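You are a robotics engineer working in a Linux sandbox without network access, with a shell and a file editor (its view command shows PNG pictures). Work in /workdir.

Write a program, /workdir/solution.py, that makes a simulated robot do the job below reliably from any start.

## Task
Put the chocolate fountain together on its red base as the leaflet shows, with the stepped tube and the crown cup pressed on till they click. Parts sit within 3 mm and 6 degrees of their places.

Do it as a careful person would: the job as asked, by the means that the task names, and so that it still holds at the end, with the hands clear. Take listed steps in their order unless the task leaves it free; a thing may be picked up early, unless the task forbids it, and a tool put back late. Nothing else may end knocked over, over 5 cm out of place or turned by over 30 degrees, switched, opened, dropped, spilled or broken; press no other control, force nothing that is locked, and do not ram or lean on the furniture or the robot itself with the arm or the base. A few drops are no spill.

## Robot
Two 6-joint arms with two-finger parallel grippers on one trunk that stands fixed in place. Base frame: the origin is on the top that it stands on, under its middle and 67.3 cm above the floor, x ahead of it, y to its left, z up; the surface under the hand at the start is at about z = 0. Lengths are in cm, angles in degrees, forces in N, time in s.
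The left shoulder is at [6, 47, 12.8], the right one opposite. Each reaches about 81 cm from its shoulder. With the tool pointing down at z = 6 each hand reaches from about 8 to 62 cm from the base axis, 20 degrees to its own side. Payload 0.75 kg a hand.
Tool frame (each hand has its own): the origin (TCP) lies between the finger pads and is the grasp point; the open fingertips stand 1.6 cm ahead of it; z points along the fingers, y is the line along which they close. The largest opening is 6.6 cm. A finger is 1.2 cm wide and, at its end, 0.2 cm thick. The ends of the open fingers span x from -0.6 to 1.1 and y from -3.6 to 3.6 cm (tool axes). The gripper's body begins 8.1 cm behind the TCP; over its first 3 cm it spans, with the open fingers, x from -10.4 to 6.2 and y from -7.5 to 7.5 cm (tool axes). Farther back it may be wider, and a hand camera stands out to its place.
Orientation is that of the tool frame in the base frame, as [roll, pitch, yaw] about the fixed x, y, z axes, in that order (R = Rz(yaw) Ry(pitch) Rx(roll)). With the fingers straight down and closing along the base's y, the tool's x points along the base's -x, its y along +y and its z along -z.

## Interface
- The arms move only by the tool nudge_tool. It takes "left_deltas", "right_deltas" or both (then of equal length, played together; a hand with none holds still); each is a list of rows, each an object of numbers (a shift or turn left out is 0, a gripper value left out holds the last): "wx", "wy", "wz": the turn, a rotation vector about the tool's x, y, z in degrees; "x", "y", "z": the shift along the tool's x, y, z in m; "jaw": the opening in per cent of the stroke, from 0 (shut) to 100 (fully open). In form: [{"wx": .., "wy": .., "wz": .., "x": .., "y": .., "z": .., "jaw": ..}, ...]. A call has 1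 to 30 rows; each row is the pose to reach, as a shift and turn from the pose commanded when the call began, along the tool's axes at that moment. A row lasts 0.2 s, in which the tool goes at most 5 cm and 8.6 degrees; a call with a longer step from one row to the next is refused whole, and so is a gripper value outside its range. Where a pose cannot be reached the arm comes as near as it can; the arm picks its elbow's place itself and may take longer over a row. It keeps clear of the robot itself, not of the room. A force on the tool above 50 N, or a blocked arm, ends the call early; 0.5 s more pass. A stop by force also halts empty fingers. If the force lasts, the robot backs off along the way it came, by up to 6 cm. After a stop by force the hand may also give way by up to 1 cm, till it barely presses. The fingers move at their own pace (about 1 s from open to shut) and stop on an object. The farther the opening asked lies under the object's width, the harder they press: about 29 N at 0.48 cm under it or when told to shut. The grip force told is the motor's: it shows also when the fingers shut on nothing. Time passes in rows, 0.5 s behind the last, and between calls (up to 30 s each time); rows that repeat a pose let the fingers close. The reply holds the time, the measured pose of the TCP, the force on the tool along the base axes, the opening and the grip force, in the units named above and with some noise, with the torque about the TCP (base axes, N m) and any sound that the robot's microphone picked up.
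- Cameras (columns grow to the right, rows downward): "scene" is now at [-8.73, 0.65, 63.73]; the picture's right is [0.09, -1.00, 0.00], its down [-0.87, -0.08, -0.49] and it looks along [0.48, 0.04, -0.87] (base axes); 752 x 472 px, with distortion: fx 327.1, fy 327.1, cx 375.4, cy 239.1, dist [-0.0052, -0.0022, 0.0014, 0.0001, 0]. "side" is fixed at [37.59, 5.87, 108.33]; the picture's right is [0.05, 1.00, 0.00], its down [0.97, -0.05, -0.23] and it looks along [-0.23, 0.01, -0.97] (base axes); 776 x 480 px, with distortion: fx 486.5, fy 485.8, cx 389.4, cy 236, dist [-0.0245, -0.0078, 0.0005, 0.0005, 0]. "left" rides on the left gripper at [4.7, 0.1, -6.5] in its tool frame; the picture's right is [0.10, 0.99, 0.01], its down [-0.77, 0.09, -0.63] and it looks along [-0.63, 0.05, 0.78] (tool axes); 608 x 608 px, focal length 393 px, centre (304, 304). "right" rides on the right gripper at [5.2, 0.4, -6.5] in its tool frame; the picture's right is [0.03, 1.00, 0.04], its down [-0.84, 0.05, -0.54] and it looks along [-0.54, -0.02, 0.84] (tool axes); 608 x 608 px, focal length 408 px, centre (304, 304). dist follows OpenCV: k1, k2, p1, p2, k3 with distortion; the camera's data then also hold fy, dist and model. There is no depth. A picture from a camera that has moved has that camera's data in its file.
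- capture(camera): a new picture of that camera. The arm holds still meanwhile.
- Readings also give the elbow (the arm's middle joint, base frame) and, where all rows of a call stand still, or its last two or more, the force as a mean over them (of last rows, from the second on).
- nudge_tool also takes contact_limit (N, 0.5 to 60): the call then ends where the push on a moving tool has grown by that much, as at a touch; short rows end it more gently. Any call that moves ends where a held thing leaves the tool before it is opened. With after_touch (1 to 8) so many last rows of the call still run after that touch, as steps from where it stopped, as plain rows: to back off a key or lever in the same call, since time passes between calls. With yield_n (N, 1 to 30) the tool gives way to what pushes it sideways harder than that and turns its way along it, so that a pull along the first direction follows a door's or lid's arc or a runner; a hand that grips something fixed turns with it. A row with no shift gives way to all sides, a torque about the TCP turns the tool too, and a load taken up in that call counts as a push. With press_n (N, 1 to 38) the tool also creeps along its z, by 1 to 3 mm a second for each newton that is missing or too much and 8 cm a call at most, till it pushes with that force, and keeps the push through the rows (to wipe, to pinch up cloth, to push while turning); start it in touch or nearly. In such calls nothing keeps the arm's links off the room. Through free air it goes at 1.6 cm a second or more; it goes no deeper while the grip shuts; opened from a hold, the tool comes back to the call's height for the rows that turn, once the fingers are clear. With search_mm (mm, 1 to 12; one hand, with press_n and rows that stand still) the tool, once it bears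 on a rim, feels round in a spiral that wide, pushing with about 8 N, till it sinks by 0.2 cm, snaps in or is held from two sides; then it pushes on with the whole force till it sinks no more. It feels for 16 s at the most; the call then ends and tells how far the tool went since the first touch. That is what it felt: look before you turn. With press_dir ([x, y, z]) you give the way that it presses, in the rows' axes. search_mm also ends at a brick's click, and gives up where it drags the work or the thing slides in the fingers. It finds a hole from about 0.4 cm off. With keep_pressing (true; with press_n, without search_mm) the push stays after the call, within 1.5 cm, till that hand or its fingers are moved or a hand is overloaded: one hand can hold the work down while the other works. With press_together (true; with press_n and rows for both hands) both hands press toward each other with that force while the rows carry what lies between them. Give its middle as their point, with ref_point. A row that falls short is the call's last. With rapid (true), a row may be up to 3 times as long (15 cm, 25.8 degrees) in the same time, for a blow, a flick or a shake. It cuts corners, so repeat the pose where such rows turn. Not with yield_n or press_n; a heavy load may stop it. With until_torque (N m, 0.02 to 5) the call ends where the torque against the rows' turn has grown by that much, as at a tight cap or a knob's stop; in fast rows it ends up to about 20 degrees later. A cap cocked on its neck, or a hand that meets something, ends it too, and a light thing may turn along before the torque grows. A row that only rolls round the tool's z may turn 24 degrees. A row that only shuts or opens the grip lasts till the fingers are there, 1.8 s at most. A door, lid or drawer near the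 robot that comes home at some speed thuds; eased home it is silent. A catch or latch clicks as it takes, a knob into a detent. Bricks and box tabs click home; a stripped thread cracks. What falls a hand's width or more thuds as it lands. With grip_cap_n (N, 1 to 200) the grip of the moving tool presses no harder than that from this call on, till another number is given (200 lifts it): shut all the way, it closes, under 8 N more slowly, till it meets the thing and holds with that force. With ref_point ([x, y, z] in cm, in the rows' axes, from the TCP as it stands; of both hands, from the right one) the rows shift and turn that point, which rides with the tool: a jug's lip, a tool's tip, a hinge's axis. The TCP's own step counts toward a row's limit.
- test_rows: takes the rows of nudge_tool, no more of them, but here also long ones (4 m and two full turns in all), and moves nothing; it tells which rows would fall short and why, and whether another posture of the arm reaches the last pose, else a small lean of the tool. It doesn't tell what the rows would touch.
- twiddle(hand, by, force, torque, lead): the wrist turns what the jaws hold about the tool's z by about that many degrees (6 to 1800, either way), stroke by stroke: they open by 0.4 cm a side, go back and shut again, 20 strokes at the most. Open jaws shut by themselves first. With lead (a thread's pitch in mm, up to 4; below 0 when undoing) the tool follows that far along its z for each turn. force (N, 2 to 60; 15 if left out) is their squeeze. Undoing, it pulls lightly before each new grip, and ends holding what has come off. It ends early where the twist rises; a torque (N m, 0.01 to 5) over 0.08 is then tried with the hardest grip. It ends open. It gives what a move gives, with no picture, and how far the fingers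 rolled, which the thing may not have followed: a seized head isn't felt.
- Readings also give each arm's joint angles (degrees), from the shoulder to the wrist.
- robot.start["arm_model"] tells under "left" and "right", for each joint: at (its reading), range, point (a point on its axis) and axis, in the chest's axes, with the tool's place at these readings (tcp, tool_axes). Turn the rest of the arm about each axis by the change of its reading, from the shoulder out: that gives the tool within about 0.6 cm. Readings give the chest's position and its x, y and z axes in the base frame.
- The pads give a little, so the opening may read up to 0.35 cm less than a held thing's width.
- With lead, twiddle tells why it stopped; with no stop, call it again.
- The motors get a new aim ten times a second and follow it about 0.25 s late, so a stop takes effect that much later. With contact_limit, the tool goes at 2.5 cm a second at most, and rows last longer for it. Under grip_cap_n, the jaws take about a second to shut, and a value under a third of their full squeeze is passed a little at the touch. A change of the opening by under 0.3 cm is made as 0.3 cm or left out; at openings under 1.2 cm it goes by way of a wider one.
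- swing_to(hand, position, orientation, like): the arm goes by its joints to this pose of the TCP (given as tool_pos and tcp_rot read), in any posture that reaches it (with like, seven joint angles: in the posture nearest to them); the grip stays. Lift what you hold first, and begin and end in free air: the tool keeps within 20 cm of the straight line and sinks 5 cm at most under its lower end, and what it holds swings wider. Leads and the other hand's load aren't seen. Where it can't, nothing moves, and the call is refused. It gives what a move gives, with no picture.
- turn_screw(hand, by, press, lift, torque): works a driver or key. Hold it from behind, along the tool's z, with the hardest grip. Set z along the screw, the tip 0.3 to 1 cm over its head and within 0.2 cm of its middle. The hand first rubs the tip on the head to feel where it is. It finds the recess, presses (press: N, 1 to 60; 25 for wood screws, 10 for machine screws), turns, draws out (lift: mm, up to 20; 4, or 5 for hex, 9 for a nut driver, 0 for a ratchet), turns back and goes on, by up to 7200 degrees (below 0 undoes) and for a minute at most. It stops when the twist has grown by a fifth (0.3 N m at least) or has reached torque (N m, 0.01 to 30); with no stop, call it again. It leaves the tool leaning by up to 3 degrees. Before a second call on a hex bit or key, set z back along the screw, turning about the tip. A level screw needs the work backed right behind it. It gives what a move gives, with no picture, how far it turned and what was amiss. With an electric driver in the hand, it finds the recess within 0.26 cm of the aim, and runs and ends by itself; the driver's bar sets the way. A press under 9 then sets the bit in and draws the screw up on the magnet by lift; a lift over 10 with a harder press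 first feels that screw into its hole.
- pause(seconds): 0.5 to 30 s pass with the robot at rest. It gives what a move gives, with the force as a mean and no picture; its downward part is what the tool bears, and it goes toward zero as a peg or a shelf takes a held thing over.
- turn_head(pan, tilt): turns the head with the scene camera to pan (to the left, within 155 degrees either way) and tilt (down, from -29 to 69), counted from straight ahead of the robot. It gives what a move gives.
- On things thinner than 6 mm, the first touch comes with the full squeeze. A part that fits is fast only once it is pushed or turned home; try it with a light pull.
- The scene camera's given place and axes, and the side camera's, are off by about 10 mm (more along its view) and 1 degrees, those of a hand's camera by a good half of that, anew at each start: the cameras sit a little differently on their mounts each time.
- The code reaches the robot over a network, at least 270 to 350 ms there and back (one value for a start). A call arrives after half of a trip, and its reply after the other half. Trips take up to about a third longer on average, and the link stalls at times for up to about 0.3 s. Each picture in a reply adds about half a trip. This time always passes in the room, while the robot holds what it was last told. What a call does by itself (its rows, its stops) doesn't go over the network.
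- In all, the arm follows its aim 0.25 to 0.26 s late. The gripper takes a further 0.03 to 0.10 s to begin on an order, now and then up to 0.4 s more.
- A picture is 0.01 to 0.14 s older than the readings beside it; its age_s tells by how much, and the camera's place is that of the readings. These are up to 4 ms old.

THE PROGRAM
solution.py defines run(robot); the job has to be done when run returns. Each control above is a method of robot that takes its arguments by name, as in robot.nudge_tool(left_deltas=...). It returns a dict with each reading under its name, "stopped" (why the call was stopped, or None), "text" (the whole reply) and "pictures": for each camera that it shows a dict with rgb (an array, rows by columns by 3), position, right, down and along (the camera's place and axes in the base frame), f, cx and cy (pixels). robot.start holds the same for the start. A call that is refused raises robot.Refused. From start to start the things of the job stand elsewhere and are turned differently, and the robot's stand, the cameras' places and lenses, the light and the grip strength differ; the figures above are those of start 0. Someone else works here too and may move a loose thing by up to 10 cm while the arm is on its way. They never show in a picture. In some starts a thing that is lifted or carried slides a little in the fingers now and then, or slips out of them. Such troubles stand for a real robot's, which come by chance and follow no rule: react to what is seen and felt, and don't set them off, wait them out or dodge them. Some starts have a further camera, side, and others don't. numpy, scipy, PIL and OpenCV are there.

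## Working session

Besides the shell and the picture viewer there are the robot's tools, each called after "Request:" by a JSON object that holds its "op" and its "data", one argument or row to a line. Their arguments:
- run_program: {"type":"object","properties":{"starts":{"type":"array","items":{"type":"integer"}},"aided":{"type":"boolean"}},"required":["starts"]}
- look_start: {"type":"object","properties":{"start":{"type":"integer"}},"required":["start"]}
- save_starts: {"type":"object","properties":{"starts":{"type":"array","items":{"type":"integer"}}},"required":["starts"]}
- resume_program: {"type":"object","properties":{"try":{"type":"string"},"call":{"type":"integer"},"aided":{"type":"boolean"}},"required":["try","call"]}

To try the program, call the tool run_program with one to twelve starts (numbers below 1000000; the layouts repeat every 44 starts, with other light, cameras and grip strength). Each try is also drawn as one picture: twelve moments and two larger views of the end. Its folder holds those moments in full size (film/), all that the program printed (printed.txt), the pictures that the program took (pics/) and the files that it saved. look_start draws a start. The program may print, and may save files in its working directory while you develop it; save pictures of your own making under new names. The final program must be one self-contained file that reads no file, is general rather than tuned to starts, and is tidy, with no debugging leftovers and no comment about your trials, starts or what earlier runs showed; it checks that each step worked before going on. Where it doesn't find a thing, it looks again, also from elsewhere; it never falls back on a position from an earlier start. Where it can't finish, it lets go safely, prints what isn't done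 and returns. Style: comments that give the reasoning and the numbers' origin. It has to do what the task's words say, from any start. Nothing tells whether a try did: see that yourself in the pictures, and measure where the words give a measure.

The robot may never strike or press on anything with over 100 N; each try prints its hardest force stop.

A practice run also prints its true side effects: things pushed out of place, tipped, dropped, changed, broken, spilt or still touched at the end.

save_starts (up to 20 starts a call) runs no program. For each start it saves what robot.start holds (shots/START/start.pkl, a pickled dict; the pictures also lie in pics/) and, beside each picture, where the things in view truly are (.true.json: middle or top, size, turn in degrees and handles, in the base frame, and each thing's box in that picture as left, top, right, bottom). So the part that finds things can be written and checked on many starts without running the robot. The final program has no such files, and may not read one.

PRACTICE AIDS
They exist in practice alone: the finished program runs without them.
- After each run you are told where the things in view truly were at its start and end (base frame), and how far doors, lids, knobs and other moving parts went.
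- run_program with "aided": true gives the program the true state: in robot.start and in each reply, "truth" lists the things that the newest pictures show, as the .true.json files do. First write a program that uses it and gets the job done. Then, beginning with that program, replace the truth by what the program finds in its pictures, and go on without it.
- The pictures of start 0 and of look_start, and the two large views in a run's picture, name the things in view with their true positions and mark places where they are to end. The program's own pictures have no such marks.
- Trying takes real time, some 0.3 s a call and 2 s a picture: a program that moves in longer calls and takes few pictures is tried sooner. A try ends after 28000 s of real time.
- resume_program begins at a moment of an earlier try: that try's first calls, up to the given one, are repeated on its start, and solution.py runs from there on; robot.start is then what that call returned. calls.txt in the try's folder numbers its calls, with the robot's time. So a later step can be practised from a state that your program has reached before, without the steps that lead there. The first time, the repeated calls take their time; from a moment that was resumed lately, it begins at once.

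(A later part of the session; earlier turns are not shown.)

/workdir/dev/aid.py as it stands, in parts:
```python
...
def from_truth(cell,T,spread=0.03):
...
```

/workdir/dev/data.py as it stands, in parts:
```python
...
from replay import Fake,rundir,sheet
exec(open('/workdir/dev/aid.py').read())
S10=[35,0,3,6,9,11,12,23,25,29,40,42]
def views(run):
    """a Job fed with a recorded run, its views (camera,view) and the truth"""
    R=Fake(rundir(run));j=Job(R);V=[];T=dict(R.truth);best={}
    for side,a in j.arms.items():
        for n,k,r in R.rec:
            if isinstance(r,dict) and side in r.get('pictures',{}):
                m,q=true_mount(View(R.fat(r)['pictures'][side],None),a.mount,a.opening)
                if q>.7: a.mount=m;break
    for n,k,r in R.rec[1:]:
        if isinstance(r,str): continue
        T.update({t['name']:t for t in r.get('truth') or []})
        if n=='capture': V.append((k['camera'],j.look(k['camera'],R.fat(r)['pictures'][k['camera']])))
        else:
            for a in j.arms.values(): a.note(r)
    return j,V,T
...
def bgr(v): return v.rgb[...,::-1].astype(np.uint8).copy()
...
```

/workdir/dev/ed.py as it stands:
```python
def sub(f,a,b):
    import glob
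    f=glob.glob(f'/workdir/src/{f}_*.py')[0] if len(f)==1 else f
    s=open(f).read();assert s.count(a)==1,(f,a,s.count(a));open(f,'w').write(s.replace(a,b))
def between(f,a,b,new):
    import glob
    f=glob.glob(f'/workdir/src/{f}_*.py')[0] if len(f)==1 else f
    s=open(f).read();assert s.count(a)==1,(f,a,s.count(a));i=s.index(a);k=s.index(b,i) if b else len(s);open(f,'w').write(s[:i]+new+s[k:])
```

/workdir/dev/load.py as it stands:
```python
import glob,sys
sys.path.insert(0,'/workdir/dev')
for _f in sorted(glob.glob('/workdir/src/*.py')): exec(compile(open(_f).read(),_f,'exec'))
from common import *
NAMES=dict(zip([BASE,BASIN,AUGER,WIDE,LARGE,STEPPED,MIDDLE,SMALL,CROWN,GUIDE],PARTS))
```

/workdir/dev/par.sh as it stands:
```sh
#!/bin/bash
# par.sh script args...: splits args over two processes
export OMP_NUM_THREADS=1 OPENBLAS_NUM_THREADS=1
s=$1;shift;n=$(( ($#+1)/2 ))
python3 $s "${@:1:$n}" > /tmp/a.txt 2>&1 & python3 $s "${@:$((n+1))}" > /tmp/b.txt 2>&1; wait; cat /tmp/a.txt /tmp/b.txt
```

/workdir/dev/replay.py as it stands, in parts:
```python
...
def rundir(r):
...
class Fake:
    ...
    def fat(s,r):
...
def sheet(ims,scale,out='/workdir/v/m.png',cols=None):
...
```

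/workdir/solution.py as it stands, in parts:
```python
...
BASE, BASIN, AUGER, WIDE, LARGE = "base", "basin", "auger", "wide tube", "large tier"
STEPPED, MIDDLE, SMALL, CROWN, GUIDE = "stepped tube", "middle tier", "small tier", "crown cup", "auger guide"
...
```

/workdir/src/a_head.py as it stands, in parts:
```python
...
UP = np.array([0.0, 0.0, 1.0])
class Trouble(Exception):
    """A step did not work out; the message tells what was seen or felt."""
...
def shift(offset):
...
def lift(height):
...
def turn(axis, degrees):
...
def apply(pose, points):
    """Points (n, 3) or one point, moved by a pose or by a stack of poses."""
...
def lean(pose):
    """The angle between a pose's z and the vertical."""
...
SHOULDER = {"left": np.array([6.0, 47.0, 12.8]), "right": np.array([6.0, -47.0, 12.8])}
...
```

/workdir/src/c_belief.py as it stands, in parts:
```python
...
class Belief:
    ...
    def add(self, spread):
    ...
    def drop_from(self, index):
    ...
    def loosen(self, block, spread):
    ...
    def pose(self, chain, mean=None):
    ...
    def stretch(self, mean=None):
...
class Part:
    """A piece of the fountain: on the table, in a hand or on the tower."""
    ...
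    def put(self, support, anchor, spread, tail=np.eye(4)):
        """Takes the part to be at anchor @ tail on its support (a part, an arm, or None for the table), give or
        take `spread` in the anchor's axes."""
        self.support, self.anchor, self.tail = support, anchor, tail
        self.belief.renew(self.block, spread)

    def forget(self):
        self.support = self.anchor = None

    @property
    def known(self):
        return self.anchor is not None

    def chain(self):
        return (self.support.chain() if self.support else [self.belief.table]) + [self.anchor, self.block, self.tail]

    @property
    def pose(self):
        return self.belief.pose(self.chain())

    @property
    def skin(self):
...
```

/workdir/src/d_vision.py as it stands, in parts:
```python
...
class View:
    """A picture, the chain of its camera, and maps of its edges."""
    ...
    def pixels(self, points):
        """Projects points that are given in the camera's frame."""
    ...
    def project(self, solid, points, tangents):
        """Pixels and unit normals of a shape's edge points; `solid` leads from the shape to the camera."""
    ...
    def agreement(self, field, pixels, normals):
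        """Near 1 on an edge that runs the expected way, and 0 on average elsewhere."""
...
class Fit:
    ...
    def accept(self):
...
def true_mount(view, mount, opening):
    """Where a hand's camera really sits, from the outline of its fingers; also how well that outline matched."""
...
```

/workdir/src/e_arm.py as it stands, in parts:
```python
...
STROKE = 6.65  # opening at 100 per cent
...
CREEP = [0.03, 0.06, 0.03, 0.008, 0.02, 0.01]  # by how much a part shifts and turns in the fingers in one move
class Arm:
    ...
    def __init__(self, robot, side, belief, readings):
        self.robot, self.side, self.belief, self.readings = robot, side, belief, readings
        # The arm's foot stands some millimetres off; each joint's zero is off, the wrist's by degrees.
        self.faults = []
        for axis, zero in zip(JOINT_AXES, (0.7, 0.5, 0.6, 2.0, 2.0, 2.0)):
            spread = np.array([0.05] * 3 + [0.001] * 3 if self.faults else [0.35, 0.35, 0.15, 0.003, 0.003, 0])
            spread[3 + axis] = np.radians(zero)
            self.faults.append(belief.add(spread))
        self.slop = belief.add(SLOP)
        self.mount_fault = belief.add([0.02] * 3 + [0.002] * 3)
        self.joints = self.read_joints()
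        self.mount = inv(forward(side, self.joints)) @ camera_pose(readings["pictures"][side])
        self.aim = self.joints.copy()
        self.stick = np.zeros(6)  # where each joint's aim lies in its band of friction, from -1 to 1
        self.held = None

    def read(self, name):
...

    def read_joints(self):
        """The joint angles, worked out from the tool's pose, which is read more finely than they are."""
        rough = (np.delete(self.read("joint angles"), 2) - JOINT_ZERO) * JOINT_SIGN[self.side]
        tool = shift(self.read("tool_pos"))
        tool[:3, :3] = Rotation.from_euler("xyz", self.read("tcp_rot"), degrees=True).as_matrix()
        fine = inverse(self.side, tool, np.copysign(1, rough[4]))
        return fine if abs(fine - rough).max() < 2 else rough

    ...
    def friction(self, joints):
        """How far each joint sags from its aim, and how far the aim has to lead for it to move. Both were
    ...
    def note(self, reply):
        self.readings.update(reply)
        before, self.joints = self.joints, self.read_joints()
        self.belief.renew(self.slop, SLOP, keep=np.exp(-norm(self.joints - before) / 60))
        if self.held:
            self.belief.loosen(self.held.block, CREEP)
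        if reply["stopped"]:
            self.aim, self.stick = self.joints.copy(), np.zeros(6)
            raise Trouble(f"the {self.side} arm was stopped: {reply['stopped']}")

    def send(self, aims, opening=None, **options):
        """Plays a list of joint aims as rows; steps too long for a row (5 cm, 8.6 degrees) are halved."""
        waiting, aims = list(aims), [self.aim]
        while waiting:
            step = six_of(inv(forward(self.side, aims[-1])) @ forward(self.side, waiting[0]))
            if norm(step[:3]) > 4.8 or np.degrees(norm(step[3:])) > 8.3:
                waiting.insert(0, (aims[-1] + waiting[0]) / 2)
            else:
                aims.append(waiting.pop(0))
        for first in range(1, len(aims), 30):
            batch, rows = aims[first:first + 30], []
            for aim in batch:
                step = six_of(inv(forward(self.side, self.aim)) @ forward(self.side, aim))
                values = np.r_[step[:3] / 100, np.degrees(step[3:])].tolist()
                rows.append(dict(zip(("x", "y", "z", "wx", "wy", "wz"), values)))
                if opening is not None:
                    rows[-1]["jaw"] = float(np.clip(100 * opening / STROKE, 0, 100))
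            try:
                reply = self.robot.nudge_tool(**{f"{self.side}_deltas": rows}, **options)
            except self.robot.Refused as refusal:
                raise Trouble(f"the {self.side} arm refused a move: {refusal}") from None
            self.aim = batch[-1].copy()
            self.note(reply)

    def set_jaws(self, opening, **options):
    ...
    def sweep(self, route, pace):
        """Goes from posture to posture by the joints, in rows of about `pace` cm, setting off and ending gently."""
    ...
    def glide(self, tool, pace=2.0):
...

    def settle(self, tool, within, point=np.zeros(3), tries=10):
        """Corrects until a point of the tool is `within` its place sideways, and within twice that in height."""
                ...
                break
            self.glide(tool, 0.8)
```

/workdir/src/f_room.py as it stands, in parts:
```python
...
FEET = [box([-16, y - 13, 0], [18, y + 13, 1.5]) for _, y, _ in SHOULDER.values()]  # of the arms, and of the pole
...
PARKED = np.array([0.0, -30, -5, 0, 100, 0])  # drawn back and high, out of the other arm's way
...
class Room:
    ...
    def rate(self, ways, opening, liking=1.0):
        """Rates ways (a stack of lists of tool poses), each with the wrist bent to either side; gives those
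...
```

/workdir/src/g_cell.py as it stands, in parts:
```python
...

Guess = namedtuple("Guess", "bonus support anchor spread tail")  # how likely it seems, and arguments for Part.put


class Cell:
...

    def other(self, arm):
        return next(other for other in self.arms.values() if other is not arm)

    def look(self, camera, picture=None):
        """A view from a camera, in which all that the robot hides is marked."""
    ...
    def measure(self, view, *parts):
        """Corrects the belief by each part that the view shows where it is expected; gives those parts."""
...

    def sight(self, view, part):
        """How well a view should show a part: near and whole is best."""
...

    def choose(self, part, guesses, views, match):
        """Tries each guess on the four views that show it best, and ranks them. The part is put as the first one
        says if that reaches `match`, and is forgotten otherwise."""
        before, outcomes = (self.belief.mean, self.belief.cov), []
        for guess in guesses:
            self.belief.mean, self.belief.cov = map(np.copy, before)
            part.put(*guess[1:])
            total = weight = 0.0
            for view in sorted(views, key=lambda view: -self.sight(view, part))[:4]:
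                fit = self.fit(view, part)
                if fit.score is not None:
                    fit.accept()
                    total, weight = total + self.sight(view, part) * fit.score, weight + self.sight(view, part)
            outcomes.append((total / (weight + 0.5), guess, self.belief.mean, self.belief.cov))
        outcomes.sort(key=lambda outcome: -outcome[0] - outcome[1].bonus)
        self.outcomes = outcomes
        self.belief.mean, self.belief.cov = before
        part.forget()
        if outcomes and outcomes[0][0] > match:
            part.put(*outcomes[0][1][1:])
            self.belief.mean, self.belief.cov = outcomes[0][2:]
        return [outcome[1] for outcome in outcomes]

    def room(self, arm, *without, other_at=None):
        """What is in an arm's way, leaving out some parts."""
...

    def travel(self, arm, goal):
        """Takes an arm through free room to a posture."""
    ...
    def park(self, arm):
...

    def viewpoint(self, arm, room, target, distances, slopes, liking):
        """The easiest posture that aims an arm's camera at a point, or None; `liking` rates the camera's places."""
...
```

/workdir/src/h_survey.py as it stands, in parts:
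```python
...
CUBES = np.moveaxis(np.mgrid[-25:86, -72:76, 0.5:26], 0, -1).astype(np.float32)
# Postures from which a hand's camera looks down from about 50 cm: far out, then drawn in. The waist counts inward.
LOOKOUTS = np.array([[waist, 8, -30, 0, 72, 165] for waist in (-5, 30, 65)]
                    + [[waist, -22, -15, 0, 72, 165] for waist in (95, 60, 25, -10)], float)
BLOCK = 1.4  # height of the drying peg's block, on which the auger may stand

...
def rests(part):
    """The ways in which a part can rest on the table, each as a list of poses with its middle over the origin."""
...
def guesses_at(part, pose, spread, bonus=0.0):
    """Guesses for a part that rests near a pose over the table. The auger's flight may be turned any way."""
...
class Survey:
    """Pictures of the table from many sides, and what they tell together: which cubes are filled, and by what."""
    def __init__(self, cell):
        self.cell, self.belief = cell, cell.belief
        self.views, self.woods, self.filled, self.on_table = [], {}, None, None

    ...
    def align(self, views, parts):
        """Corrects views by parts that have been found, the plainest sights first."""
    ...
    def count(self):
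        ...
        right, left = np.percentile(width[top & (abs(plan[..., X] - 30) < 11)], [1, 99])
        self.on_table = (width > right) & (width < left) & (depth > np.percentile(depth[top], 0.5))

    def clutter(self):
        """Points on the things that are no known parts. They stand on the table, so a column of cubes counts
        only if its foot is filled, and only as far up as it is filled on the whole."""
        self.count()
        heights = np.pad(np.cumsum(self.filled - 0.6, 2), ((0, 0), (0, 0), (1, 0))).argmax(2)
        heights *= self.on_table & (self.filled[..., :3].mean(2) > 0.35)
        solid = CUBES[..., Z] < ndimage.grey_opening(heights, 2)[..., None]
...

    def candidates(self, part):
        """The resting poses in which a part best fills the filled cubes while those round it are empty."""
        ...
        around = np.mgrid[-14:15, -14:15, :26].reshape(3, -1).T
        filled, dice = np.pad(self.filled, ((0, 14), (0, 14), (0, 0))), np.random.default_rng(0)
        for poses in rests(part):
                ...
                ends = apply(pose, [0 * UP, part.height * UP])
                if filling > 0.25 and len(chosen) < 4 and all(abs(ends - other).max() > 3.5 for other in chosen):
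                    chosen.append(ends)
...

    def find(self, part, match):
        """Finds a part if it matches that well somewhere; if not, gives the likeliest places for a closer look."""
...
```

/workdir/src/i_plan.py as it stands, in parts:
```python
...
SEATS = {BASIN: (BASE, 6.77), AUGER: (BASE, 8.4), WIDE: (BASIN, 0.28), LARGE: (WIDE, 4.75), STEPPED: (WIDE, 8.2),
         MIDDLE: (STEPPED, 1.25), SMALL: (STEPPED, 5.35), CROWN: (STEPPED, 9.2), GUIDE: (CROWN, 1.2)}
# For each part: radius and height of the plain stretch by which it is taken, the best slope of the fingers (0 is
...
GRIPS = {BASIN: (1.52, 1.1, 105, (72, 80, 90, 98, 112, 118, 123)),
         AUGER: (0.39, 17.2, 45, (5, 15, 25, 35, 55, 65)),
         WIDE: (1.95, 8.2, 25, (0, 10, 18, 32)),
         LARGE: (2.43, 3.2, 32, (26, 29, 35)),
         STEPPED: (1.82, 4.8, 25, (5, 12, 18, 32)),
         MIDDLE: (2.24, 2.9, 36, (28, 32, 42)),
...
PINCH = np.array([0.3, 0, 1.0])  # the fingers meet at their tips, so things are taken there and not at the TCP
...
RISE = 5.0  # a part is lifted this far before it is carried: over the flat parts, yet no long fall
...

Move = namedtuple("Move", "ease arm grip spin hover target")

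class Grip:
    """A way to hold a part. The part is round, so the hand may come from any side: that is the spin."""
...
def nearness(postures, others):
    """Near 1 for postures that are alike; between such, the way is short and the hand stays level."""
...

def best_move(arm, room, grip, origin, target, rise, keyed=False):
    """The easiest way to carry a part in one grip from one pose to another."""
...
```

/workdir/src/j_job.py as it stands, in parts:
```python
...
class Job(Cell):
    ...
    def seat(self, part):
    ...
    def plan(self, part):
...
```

View /workdir/v/m.png

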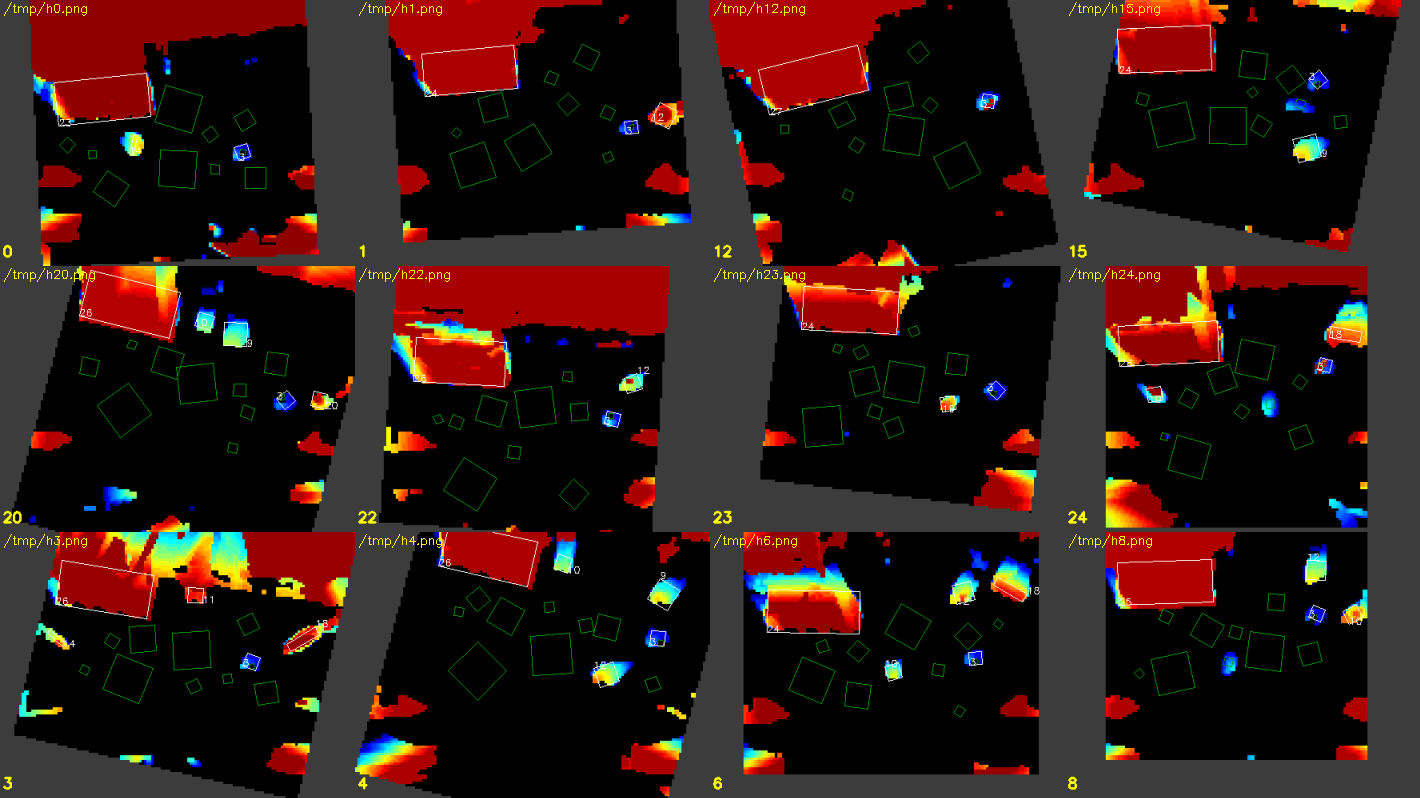

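```bash
cd /workdir && python3 - <<'E'
import sys;sys.path.insert(0,'dev')
from ed import *
sub('h','''depth[top], 0.5))
''','''depth[top], 0.5))
        self.on_table &= ((plan[..., X] > 13) | (abs(plan[..., Y]) < 38)) & (norm(plan, axis=-1) > 9)  # not on FEET
        self.footed = (self.filled[..., :3].mean(2) > 0.35) & (votes[0, ..., 0] > 1)
''')
sub('h','heights *= self.on_table & (self.filled[..., :3].mean(2) > 0.35)','heights *= self.on_table & self.footed')
sub('h','self.views, self.woods, self.filled, self.on_table = [], {}, None, None','self.views, self.woods = [], {}\n        self.filled = self.on_table = self.footed = None')
sub('h','filling > 0.25','filling > 0.1')
E
cat > dev/t14.py <<'E'
from data import *
np.set_printoptions(precision=2)
for s in sys.argv[1:]:
    R=Fake(rundir('18.'+s));j=Job(R)
    for side,a in j.arms.items():
        o=[true_mount(View(R.fat(r)['pictures'][side],None),a.mount,a.opening) for n,k,r in R.rec if side in r.get('pictures',{})]
        p=np.array([apply(inv(m),PINCH) for m,q in o]);e=norm(p-np.median(p,0),axis=1)
        print(s,side,' '.join(f'{q:.2f}/{x:.2f}'.replace('0.','.') for (m,q),x in zip(o,e)))
E
dev/par.sh dev/t14.py 0 1 3 4 6 8 12 15 20 22 23 24;dev/par.sh dev/t7.py 24 3
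```

```text
0 left .80/.00 .80/.00 .79/.00 .80/.00 .79/.00 .78/.01 .80/.00 .80/.00
0 right .80/.00 .80/.00 .80/.00 .80/.00 .79/.00 .80/.00 .79/.00 .80/.00 .80/.00
1 left .78/.00 .78/.01 .80/.00 .80/.00 .80/.00 .79/.00 .79/.00 .78/.01
1 right .80/.00 .79/.01 .80/.00 .80/.00 .80/.00 .79/.00 .80/.00 .53/.73 .80/.00
3 left .79/.01 .79/.00 .80/.00 .79/.00 .79/.00 .80/.00 .80/.00 .79/.01
3 right .79/.00 .80/.00 .79/.00 .80/.00 .79/.00 .79/.00 .64/.14 .80/.00 .80/.00
4 left .80/.00 .79/.00 .80/.00 .80/.01 .80/.01 .79/.00 .80/.00 .75/.01
4 right .80/.00 .80/.00 .79/.00 .80/.01 .78/.01 .80/.00 .80/.00 .80/.00 .80/.01
6 left .80/.00 .79/.00 .79/.00 .79/.00 .80/.01 .79/.00 .80/.00 .79/.00
6 right .78/.00 .78/.00 .80/.00 .80/.00 .79/.00 .80/.00 .80/.00 .57/.17 .80/.00
8 left .78/.00 .79/.00 .79/.00 .79/.00 .80/.00 .79/.00 .79/.00 .78/.01
8 right .80/.01 .76/.01 .60/.13 .79/.00 .70/.91 .78/.00 .62/.16 .80/.00 .80/.00
12 left .79/.01 .78/.01 .79/.00 .79/.01 .79/.02 .71/1.00 .79/.00 .80/.00
12 right .51/.22 .79/.00 .80/.00 .80/.00 .52/.44 .79/.00 .80/.00 .80/.00 .80/.00
15 left .79/.00 .79/.01 .58/.32 .79/.00 .80/.00 .79/.00 .56/.36 .79/.01
15 right .80/.00 .79/.00 .80/.00 .79/.00 .79/.00 .79/.00 .80/.00 .79/.00 .80/.00
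20 left .80/.00 .79/.00 .80/.00 .79/.00 .80/.01 .79/.00 .80/.00 .80/.01
20 right .80/.00 .80/.00 .78/.00 .80/.00 .79/.00 .79/.00 .80/.00 .80/.00 .80/.01
22 left .80/.00 .79/.00 .79/.00 .80/.00 .80/.00 .79/.00 .78/.00 .80/.00
22 right .80/.00 .80/.00 .80/.00 .79/.00 .78/.01 .79/.01 .80/.00 .80/.00 .80/.00
23 left .80/.00 .79/.01 .80/.00 .79/.00 .79/.01 .80/.00 .80/.00 .78/.02
23 right .80/.00 .79/.01 .80/.00 .80/.00 .80/.00 .79/.00 .80/.00 .80/.00 .79/.00
24 left .79/.01 .80/.00 .80/.00 .79/.01 .80/.01 .79/.00 .79/.00 .80/.00
24 right .79/.00 .79/.00 .80/.00 .79/.00 .80/.00 .79/.00 .79/.00 .80/.00 .80/.00
24 auger guide   False [-14.2 -33.8   0.2] right 0.00 0.00 wrong 0.32 0.34 [ 44. -31.] 0
24 stepped tube  False [-0.1  0.8  0.1] right 0.30 0.47 wrong 0.25 0.47 [ 23. -10.] 93
24 auger         False [-44.4  31.7  -1.1] right 0.00 0.00 wrong 0.10 0.31 [33. 36.] 0
24 total 26 [0.858 0.961] err [-0.1 -0.1  0.2] [0.1 0.1 0. ] yaw -134
3 total 25 [0.924 0.88 ] err [-0.1  0.1  0.1] [0.1 0.2 0.1] yaw 3
```

```bash
cd /workdir && cat > dev/t15.py <<'E'
from data import *
np.set_printoptions(precision=1)
j,V,T=views('18.24');S=Survey(j);from_truth(j,T,.2);j.belief.mean[0]*=.975
tp={n:j.parts[n].pose for n in(GUIDE,AUGER)}
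for n in tp: j.parts[n].forget()
S.add(*[v for c,v in V[:17]]);ims=[]
for n in tp:
    p=j.parts[n]
    for f,P in S.candidates(p): print(n,round(f,2),P[:3,3],round(lean(P)))
    x,y=np.int32(tp[n][:2,3].round())+[25,72];print(S.filled[x,y-4:y+5,:20:2].T if n==AUGER else S.filled[x-3:x+4,y-4:y+5,1],S.on_table[x,y])
    p.put(None,lift(-j.table)@tp[n],np.zeros(6))
    for v in sorted(S.views,key=lambda v:-j.sight(v,p))[:6]:
        u=v.pixels(apply(inv(j.belief.pose(v.chain)),p.skin.mean(0)));k=1.2 if n==AUGER else 2;M=np.array([[k,0,140-k*u[0]],[0,k,140-k*u[1]]]);im=bgr(v)
        if v in S.woods: im[~S.woods[v][0],0]=200
        im[v.clear==0,1]=200;ims.append(cv2.warpAffine(im,M,(280,280),flags=2))
    p.forget()
sheet(ims,1,cols=6)
E
python3 dev/t15.py
```

```text
auger guide 0.44 [ 43. -30.   0.] 0
auger guide 0.41 [ 43. -34.   0.] 0
auger guide 0.41 [ 84. -49.   0.] 0
auger guide 0.4 [66.  6.  0.] 0
auger guide 0.59 [ 45.3 -35.6   0.8] 87
auger guide 0.59 [ 41.7 -35.6   0.8] 87
auger guide 0.55 [ 46.2 -32.    0.8] 87
auger guide 0.54 [ 45.4 -35.3   0.8] 87
auger guide 0.44 [ 45. -31.   4.] 180
auger guide 0.42 [ 43. -35.   4.] 180
auger guide 0.41 [32. 35.  4.] 180
auger guide 0.41 [14. 33.  4.] 180
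[[0.  0.  0.4 0.4 0.  0.1 0.5 0.5 0.5]
 [0.  0.2 0.3 0.3 0.  0.1 0.5 0.5 0.5]
 [0.  0.6 0.5 0.3 0.5 0.5 0.5 0.5 0.5]
 [0.1 0.7 1.  0.9 0.5 0.5 0.5 0.5 0.5]
 [0.  0.4 0.6 0.9 0.5 0.5 0.5 0.5 0.5]
 [0.  0.  0.2 0.2 0.  0.  0.1 0.5 0.5]
 [0.  0.  0.  0.1 0.  0.  0.  0.  0. ]] True
auger 0.39 [32. 36.  0.] 0
auger 0.32 [84. 32.  0.] 0
auger 0.32 [ 43. -31.   0.] 0
auger 0.31 [32. 40.  0.] 0
auger 0.46 [ 84. -58.   1.] 90
auger 0.45 [84. 19.  1.] 90
auger 0.44 [ 84. -42.   1.] 90
auger 0.44 [84. 23.  1.] 90
auger 0.37 [84.  32.   1.3] 0
auger 0.33 [84.  51.   1.3] 0
auger 0.33 [84.  15.   1.3] 0
auger 0.33 [84.  37.   1.3] 0
[[1.  1.  1.  1.  1.  1.  1.  0.7 0.1]
 [0.6 1.  1.  1.  1.  1.  1.  0.9 0.4]
 [0.3 0.4 0.4 0.8 1.  0.9 1.  0.9 0.5]
 [0.3 0.3 0.3 0.6 1.  1.  0.7 0.4 0.5]
 [0.2 0.3 0.3 0.4 0.7 0.7 0.3 0.3 0.2]
 [0.1 0.4 0.4 0.7 0.9 0.7 0.6 0.6 0.3]
 [0.6 0.6 0.7 0.7 0.7 0.9 0.7 0.5 0.6]
 [0.6 0.6 0.7 0.7 1.  0.7 0.7 0.7 0.6]
 [0.6 0.6 0.6 0.7 0.8 0.7 0.7 0.8 0.7]
 [0.7 0.7 0.7 0.7 0.8 0.8 0.8 0.7 0.7]] True
```

```bash
cd /workdir && python3 - <<'E'
import sys;sys.path.insert(0,'dev')
from ed import *
sub('h','(0, 14), (0, 0))), np','(0, 14), (0, 0)), constant_values=1), np')
sub('h','len(chosen) < 4 and','len(chosen) < 7 and')
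E
dev/par.sh dev/t7.py 24 3 1 12
```

```text
24 auger guide   True [-0.2 -0.2  0.2] right 0.57 0.31 wrong 0.55 0.20 [14. 34.] 180
24 stepped tube  False [-0.1  0.8  0.1] right 0.30 0.47 wrong 0.25 0.47 [ 23. -10.] 93
24 total 36 [0.858 0.96 ] err [-0.1 -0.1  0.2] [0.1 0.1 0. ] yaw -9
3 total 35 [0.924 0.88 ] err [-0.1  0.1  0.1] [0.1 0.2 0.1] yaw 3
1 total 36 [0.882 0.91 ] err [0.1 0.2 0.1] [0.3 0.2 0.2] yaw -4
12 auger guide   True [ 0.5 -0.2  0.1] right 0.55 0.49 wrong 0.56 0.39 [32. 44.] 180
12 stepped tube  True [ 0.5 -0.2  0.1] right 0.45 0.48 wrong 0.33 0.47 [ 3. 13.] 89
12 total 36 [0.884 0.894] err [ 0.5 -0.2  0.1] [0.1 0.1 0.2] yaw -40
```

```bash
cd /workdir && python3 - <<'E'
import sys;sys.path.insert(0,'dev')
from ed import *
# ---- arm
sub('e','''        self.held = None
''','''        self.grip = None  # the grip in which it holds a part
        self.heard_snap = False
''')
sub('e','''    def read_joints(self):''','''    @property
    def held(self):
        return self.grip and self.grip.part

    def read_joints(self):''')
between('e','        if self.held:\n            self.belief.loosen','    def send','''        self.heard_snap |= any(sound in str(reply.get("heard")) for sound in ("snap", "click"))
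        if reply["stopped"]:
            self.aim, self.stick = self.joints.copy(), np.zeros(6)
        if self.held:
            part = self.held
            self.belief.loosen(part.block, CREEP)
            if "left the tool" in str(reply["stopped"]) or self.opening < 0.4 * self.grip.width:
                self.grip = None
                part.forget()
                raise Trouble(f"the {part.name} has left the fingers")
        if reply["stopped"]:
            raise Trouble(f"the {self.side} arm was stopped: {reply['stopped']}")

''')
sub('e','''            self.glide(tool, 0.8)
''','''            self.glide(tool, 0.8)

    def push_down(self, force):
        """Presses straight down for three seconds."""
        try:
            self.send([self.aim] * 15, press_n=force, press_dir=(-self.pose[Z, :3]).tolist())
        finally:
            self.aim = self.joints - self.friction(self.joints)[0]

    def relax(self):
        """Takes all push off the tool, so that nothing springs away when the fingers open."""
        self.send([self.joints - self.friction(self.joints)[0]])
        self.stick = np.zeros(6)

    def let_go(self, opening, back):
        self.grip = None
        self.set_jaws(opening)
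        self.glide(self.pose @ lift(-back), 1.0)
''')
sub('e','tries=10','tries=6')
# ---- cell
sub('g','''    def other(self, arm):''','''    def tower(self, *without):
        return [part for part in self.known(*without) if part.name == BASE or isinstance(part.support, Part)]

    def other(self, arm):''')
sub('g','''    def sight(self''','''    def track(self, view, part, block, spread):
        """Measures a part, allowing that a block of the belief may have jumped by about `spread`; True if seen."""
        fit, cov = self.fit(view, part), self.belief.cov
        if fit.score is not None:
            self.belief.cov = cov.copy()
            self.belief.loosen(block, spread)
            jumped = self.fit(view, part)
            self.belief.cov = cov
            if jumped.good and jumped.score > fit.score + 0.05:
                fit = jumped
        if fit.good:
            fit.accept()
        return fit.good

    def sight(self''')
between('g','    def viewpoint(',None,'''    def aim_camera(self, arm, room, target, distance, slope, liking):
        """Aims an arm's camera at a point, as nearly from that distance and slope as the arm can do it with ease;
        `liking` rates the camera's places. False if there is no such place."""
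        distances, slopes, headings, rolls = (grid.ravel() for grid in np.meshgrid(
            distance * np.array([1, 1.25, 1.6, 2.1]), np.clip(slope + np.array([-15, 0, 12, 25]), 10, 89),
            np.arange(0, 360, 15), (0, 180)))
        # The target is put 8 degrees off the picture's middle, on the side away from the fingers.
        cameras = (shift(target) @ turn(Z, headings) @ turn(Y, 90 + slopes) @ lift(-distances) @ turn(Z, 90 + rolls)
                   @ turn(X, -8))
        places = cameras[:, :3, 3]
        sight_lines = np.linspace(target + 10 * (places - target) / distances[:, None], places, 8)
        unobstructed = np.clip(room.tree.query(sight_lines, distance_upper_bound=3)[0].min(0) / 3, 0.2, 1)
        liking = liking(places) * unobstructed * distance / distances / (1 + ((slopes - slope) / 25) ** 2)
        ways = room.rate((cameras @ inv(arm.mount))[:, None], arm.opening, liking)
        if len(ways.ease):
            self.travel(arm, ways.postures[0, 0])
        return len(ways.ease) > 0


''')
sub('h','''# Postures from which a hand's camera looks down from about 50 cm: far out, then drawn in. The waist counts inward.
LOOKOUTS = np.array([[waist, 8, -30, 0, 72, 165] for waist in (-5, 30, 65)]
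                    + [[waist, -22, -15, 0, 72, 165] for waist in (95, 60, 25, -10)], float)
''','')
# ---- plan
sub('i','GUIDE: (CROWN, 1.2)','GUIDE: (CROWN, 0.2)')
between('i','def best_move(',None,'''class Planner:
    """Chooses the arm and the grip for a part."""

    def __init__(self, cell, part):
        self.cell, self.part = cell, part
        self.rooms = {arm: cell.room(arm, part, other_at=PARKED) for arm in cell.arms.values()}
        self.grips = [Grip(part, slope) for slope in (GRIPS[part.name][2], *GRIPS[part.name][3])]

    def access(self, pose, rise):
        return {(arm, grip): grip.access(room, pose, rise) for arm, room in self.rooms.items() for grip in self.grips}

    @staticmethod
    def link(origin, goal, spot=None, keyed=False):
        """The easiest move in one grip between two poses, given the access to each."""
        best = Move(0, *[None] * 5)
        for (arm, grip), (start, spins) in origin.items():
            end, end_spins = goal[arm, grip]
            ease = np.minimum.outer(start.ease, end.ease) * nearness(start.postures[:, None, -1], end.postures[:, -1])
            if keyed:
                ease *= np.subtract.outer(spins, end_spins) % 90 == 0
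            if ease.max(initial=0) * grip.liking > best.ease:
                way = ease.max(1).argmax()
                best = Move(ease.max() * grip.liking, arm, grip, spins[way], start.postures[way, 0], spot)
        return best

    def spots(self):
        """Poses on free stretches of the table between the arms, the roomiest first."""
        part = self.part
        places = np.mgrid[18:43:6, -30:31:6, :1].reshape(3, -1).T + self.cell.table * UP
        things = np.vstack([self.cell.clutter] + [other.skin for other in self.cell.known(part)])
        free = cKDTree(things[:, :2]).query(places[:, :2])[0] - max(part.radius, part.height / 2)
        poses = [np.eye(4)] if part.name != AUGER else []  # it would hardly stay standing
        if part.name in (AUGER, STEPPED):
            poses += [pose for group in rests(part) for pose in group[::3] if 80 < lean(pose) < 100]
        chosen = []
        for index in np.argsort(-free):
            if free[index] > 2 and all(norm(places[index] - place) > 8 for place in chosen):
                chosen.append(places[index])
        return [shift(place) @ pose for place in chosen[:10] for pose in poses]

    def next_move(self, seat, headroom):
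        """The move to the seat. If that is awkward or impossible, a move to a spot from which it is easy."""
        keyed = self.part.name == AUGER  # its socket is square, like the pin
        origin, goal = self.access(self.part.pose, RISE), self.access(seat, headroom)
        best = self.link(origin, goal, keyed=keyed)
        if best.ease < 0.25 and not self.part.support:
            for spot in self.spots():
                between = self.access(spot, RISE)
                first = self.link(origin, between, spot)
                ease = 0.5 * min(first.ease, self.link(between, goal, keyed=keyed).ease)
                if ease > best.ease:
                    best = first._replace(ease=ease)
        if not best.ease:
            raise Trouble(f"neither arm gets at the {self.part.name}")
        return best


''')
sub('i','"ease arm grip spin hover target")','"ease arm grip spin hover spot")  # it ends at the spot or, without one, on the seat')
E
git init -q . 2>/dev/null; mv src/j_job.py dev/old_job.py
cat > src/j_scout.py <<'E'
# ---------------------------------------------------------------------------------------------- scouting

# Postures from which a hand's camera looks down from about 50 cm: far out, then drawn in.
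LOOKOUTS = {side: np.array([[inward * waist, 8, -30, 0, 72, 165] for waist in (0, 32, 65)]
                           + [[inward * waist, -22, -15, 0, 72, 165] for waist in (95, 60, 25, -10)], float)
            for side, inward in (("left", -1), ("right", 1))}
SEARCH_ORDER = (BASE, BASIN, LARGE, MIDDLE, SMALL, WIDE, CROWN, STEPPED, AUGER, GUIDE)  # the plainest first
SURE = 0.45  # a part that matches less well than this from afar gets a closer look


def pin_heading(view, base):
    """By how much the base's square pin is turned in the base's frame, from the edges of its top face."""
    sides = turn(Z, np.arange(0.0, 360, 90))
    points = np.vstack(apply(sides, np.linspace([0.35, -0.28, 0], [0.35, 0.28, 0], 6))) + base.shape.height * UP
    headings = np.arange(90.0)
    solids = inv(base.belief.pose(view.chain)) @ base.pose @ base.belief.stretch() @ turn(Z, headings)
    pixels, normals = view.project(solids, points, np.repeat(sides[:, :3, Y], 6, 0))
    nudges = np.mgrid[-3:3.1:0.5, -3:3.1:0.5].reshape(2, -1).T[:, None, None]
    match = view.agreement(view.field, pixels + nudges, normals).mean(-1).max(0)
    return np.degrees(np.angle(match @ np.exp(4j * np.radians(headings)))) / 4


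class Scout(Cell):
    """Finds out how things stand."""

    def wake(self):
        """Lifts both hands out of the still unknown room, and finds how their cameras sit."""
        for arm in self.arms.values():
            arm.sweep([np.where([1, 0, 0, 1, 0, 1], arm.joints, PARKED)], pace=3.5)
        for arm in self.arms.values():
            self.park(arm)
        for arm in self.arms.values():
            for posture in LOOKOUTS[arm.side]:
                mount, match = true_mount(self.look(arm.side), arm.mount, arm.opening)
                if match > 0.75:  # a dark background behind a finger lowers it from 0.8
                    arm.mount = mount
                    break
                self.travel(arm, posture)
            else:
                raise Trouble(f"the {arm.side} camera does not make out its fingers")
            self.park(arm)

    def close_looks(self, target, distance, slope):
        """Views of a point from the hands that get there, with the camera kept above all that may stand about."""
        for arm in sorted(self.arms.values(), key=lambda arm: norm(SHOULDER[arm.side] - target)):
            if self.aim_camera(arm, self.room(arm), target, distance, slope, lambda places: places[:, Z] > 23):
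                view = self.look(arm.side)
                self.measure(view, *self.known())
                self.park(arm)
                yield view

    def track_tower(self, view):
        """Measures the tower, which someone may have moved; True if some of it was seen."""
        tower = sorted(self.tower(), key=lambda part: -part.radius * self.sight(view, part))
        for part in tower[:2]:
            if self.measure(view, part) or part.radius > 4 and self.track(view, part, self.parts[BASE].block,
                                                                         [4, 4, 0, 0, 0, 0]):
                self.measure(view, *[other for other in tower if other is not part])
                return True
        return bool(self.measure(view, *tower[2:]))

    def survey(self, hints):
        """Looks the table over and finds all loose parts anew. `hints` gives further guesses for a part."""
        from_hands, from_head = [], []
        for arm in self.arms.values():
            self.park(arm)
        for arm in self.arms.values():
            arm.set_jaws(STROKE)
            for posture in LOOKOUTS[arm.side]:
                self.travel(arm, posture)
                from_hands.append(self.look(arm.side))
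            self.park(arm)
        for pan in (0, -30, 30):
            self.robot.turn_head(pan=pan, tilt=58)
            from_head.append(self.look("scene"))
        for part in self.known(*self.tower()):
            part.forget()
        if self.tower():
            self.track_tower(from_head[0])
        survey, unknowns = Survey(self), len(self.belief.mean)
        try:
            # The head's pictures agree among themselves at once; those of the hands are tied in by base and basin.
            for views, names in ((from_head, SEARCH_ORDER[:2]), (from_hands, SEARCH_ORDER)):
                survey.add(*views)
                missing = [self.parts[name] for name in names if not self.parts[name].known]
                places = {part: survey.find(part, SURE, hints(part)) for part in missing}
            for part in missing:
                for place in places[part][:3]:
                    if not part.known:
                        self.clutter = survey.clutter()
                        survey.add(*self.close_looks(place, 27, 45 if place[Z] > 6 else 70))
                        survey.find(part, part.match, hints(part))
            self.clutter = survey.clutter()
        finally:
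            self.belief.drop_from(unknowns)

    def find_pin(self):
        """Turns the base's frame so that its axes run along the sides of the pin."""
        base = self.parts[BASE]
        for view in self.close_looks(apply(base.pose, base.height * UP), 16, 80):
            base.tail = base.tail @ turn(Z, pin_heading(view, base))
            return
        raise Trouble("neither camera gets over the base")


E
python3 - <<'E'
import sys;sys.path.insert(0,'/workdir/dev')
from ed import *
between('h','    def find(self, part, match):',None,'''    def find(self, part, match, hints):
        """Finds a part if it matches that well somewhere; gives the likeliest places for it."""
        guesses = [guess for filling, pose in self.candidates(part)
                   for guess in guesses_at(part, pose, 0.6, filling / 2 + 0.12 * (abs(lean(pose) - part.lean) < 20))]
        places = []
        for place in self.cell.choose(part, guesses + hints, self.views, match):
            if all(norm(place - other) > 8 for other in places):
                places.append(place)
        if part.known:
            self.align(self.views, [part])
        return places


''')
between('g','    def choose(self','    def room(self','''    def choose(self, part, guesses, views, match):
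        """Tries each guess on the four views that show it best. The part is put where the best one leads if that
        reaches `match`, and is forgotten otherwise. Gives the part's middle for each guess, the best first."""
        before, outcomes = (self.belief.mean, self.belief.cov), []
        for guess in guesses:
            self.belief.mean, self.belief.cov = map(np.copy, before)
            part.put(*guess[1:])
            total, weight = 0.0, 0.5
            for view in sorted(views, key=lambda view: -self.sight(view, part))[:4]:
                fit = self.fit(view, part)
                if fit.score is not None:
                    fit.accept()
                    total, weight = total + self.sight(view, part) * fit.score, weight + self.sight(view, part)
            outcomes.append(Outcome(total / weight, guess, part.skin.mean(0), self.belief.mean, self.belief.cov))
        outcomes.sort(key=lambda outcome: -outcome.match - outcome.guess.bonus)
        self.belief.mean, self.belief.cov = before
        part.forget()
        if outcomes and outcomes[0].match > match:
            part.put(*outcomes[0].guess[1:])
            self.belief.mean, self.belief.cov = outcomes[0].mean, outcomes[0].cov
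        return [outcome.middle for outcome in outcomes]

''')
sub('g','arguments for Part.put\n','arguments for Part.put\nOutcome = namedtuple("Outcome", "match guess middle mean cov")\n')
E
```

```text
(no output)
```

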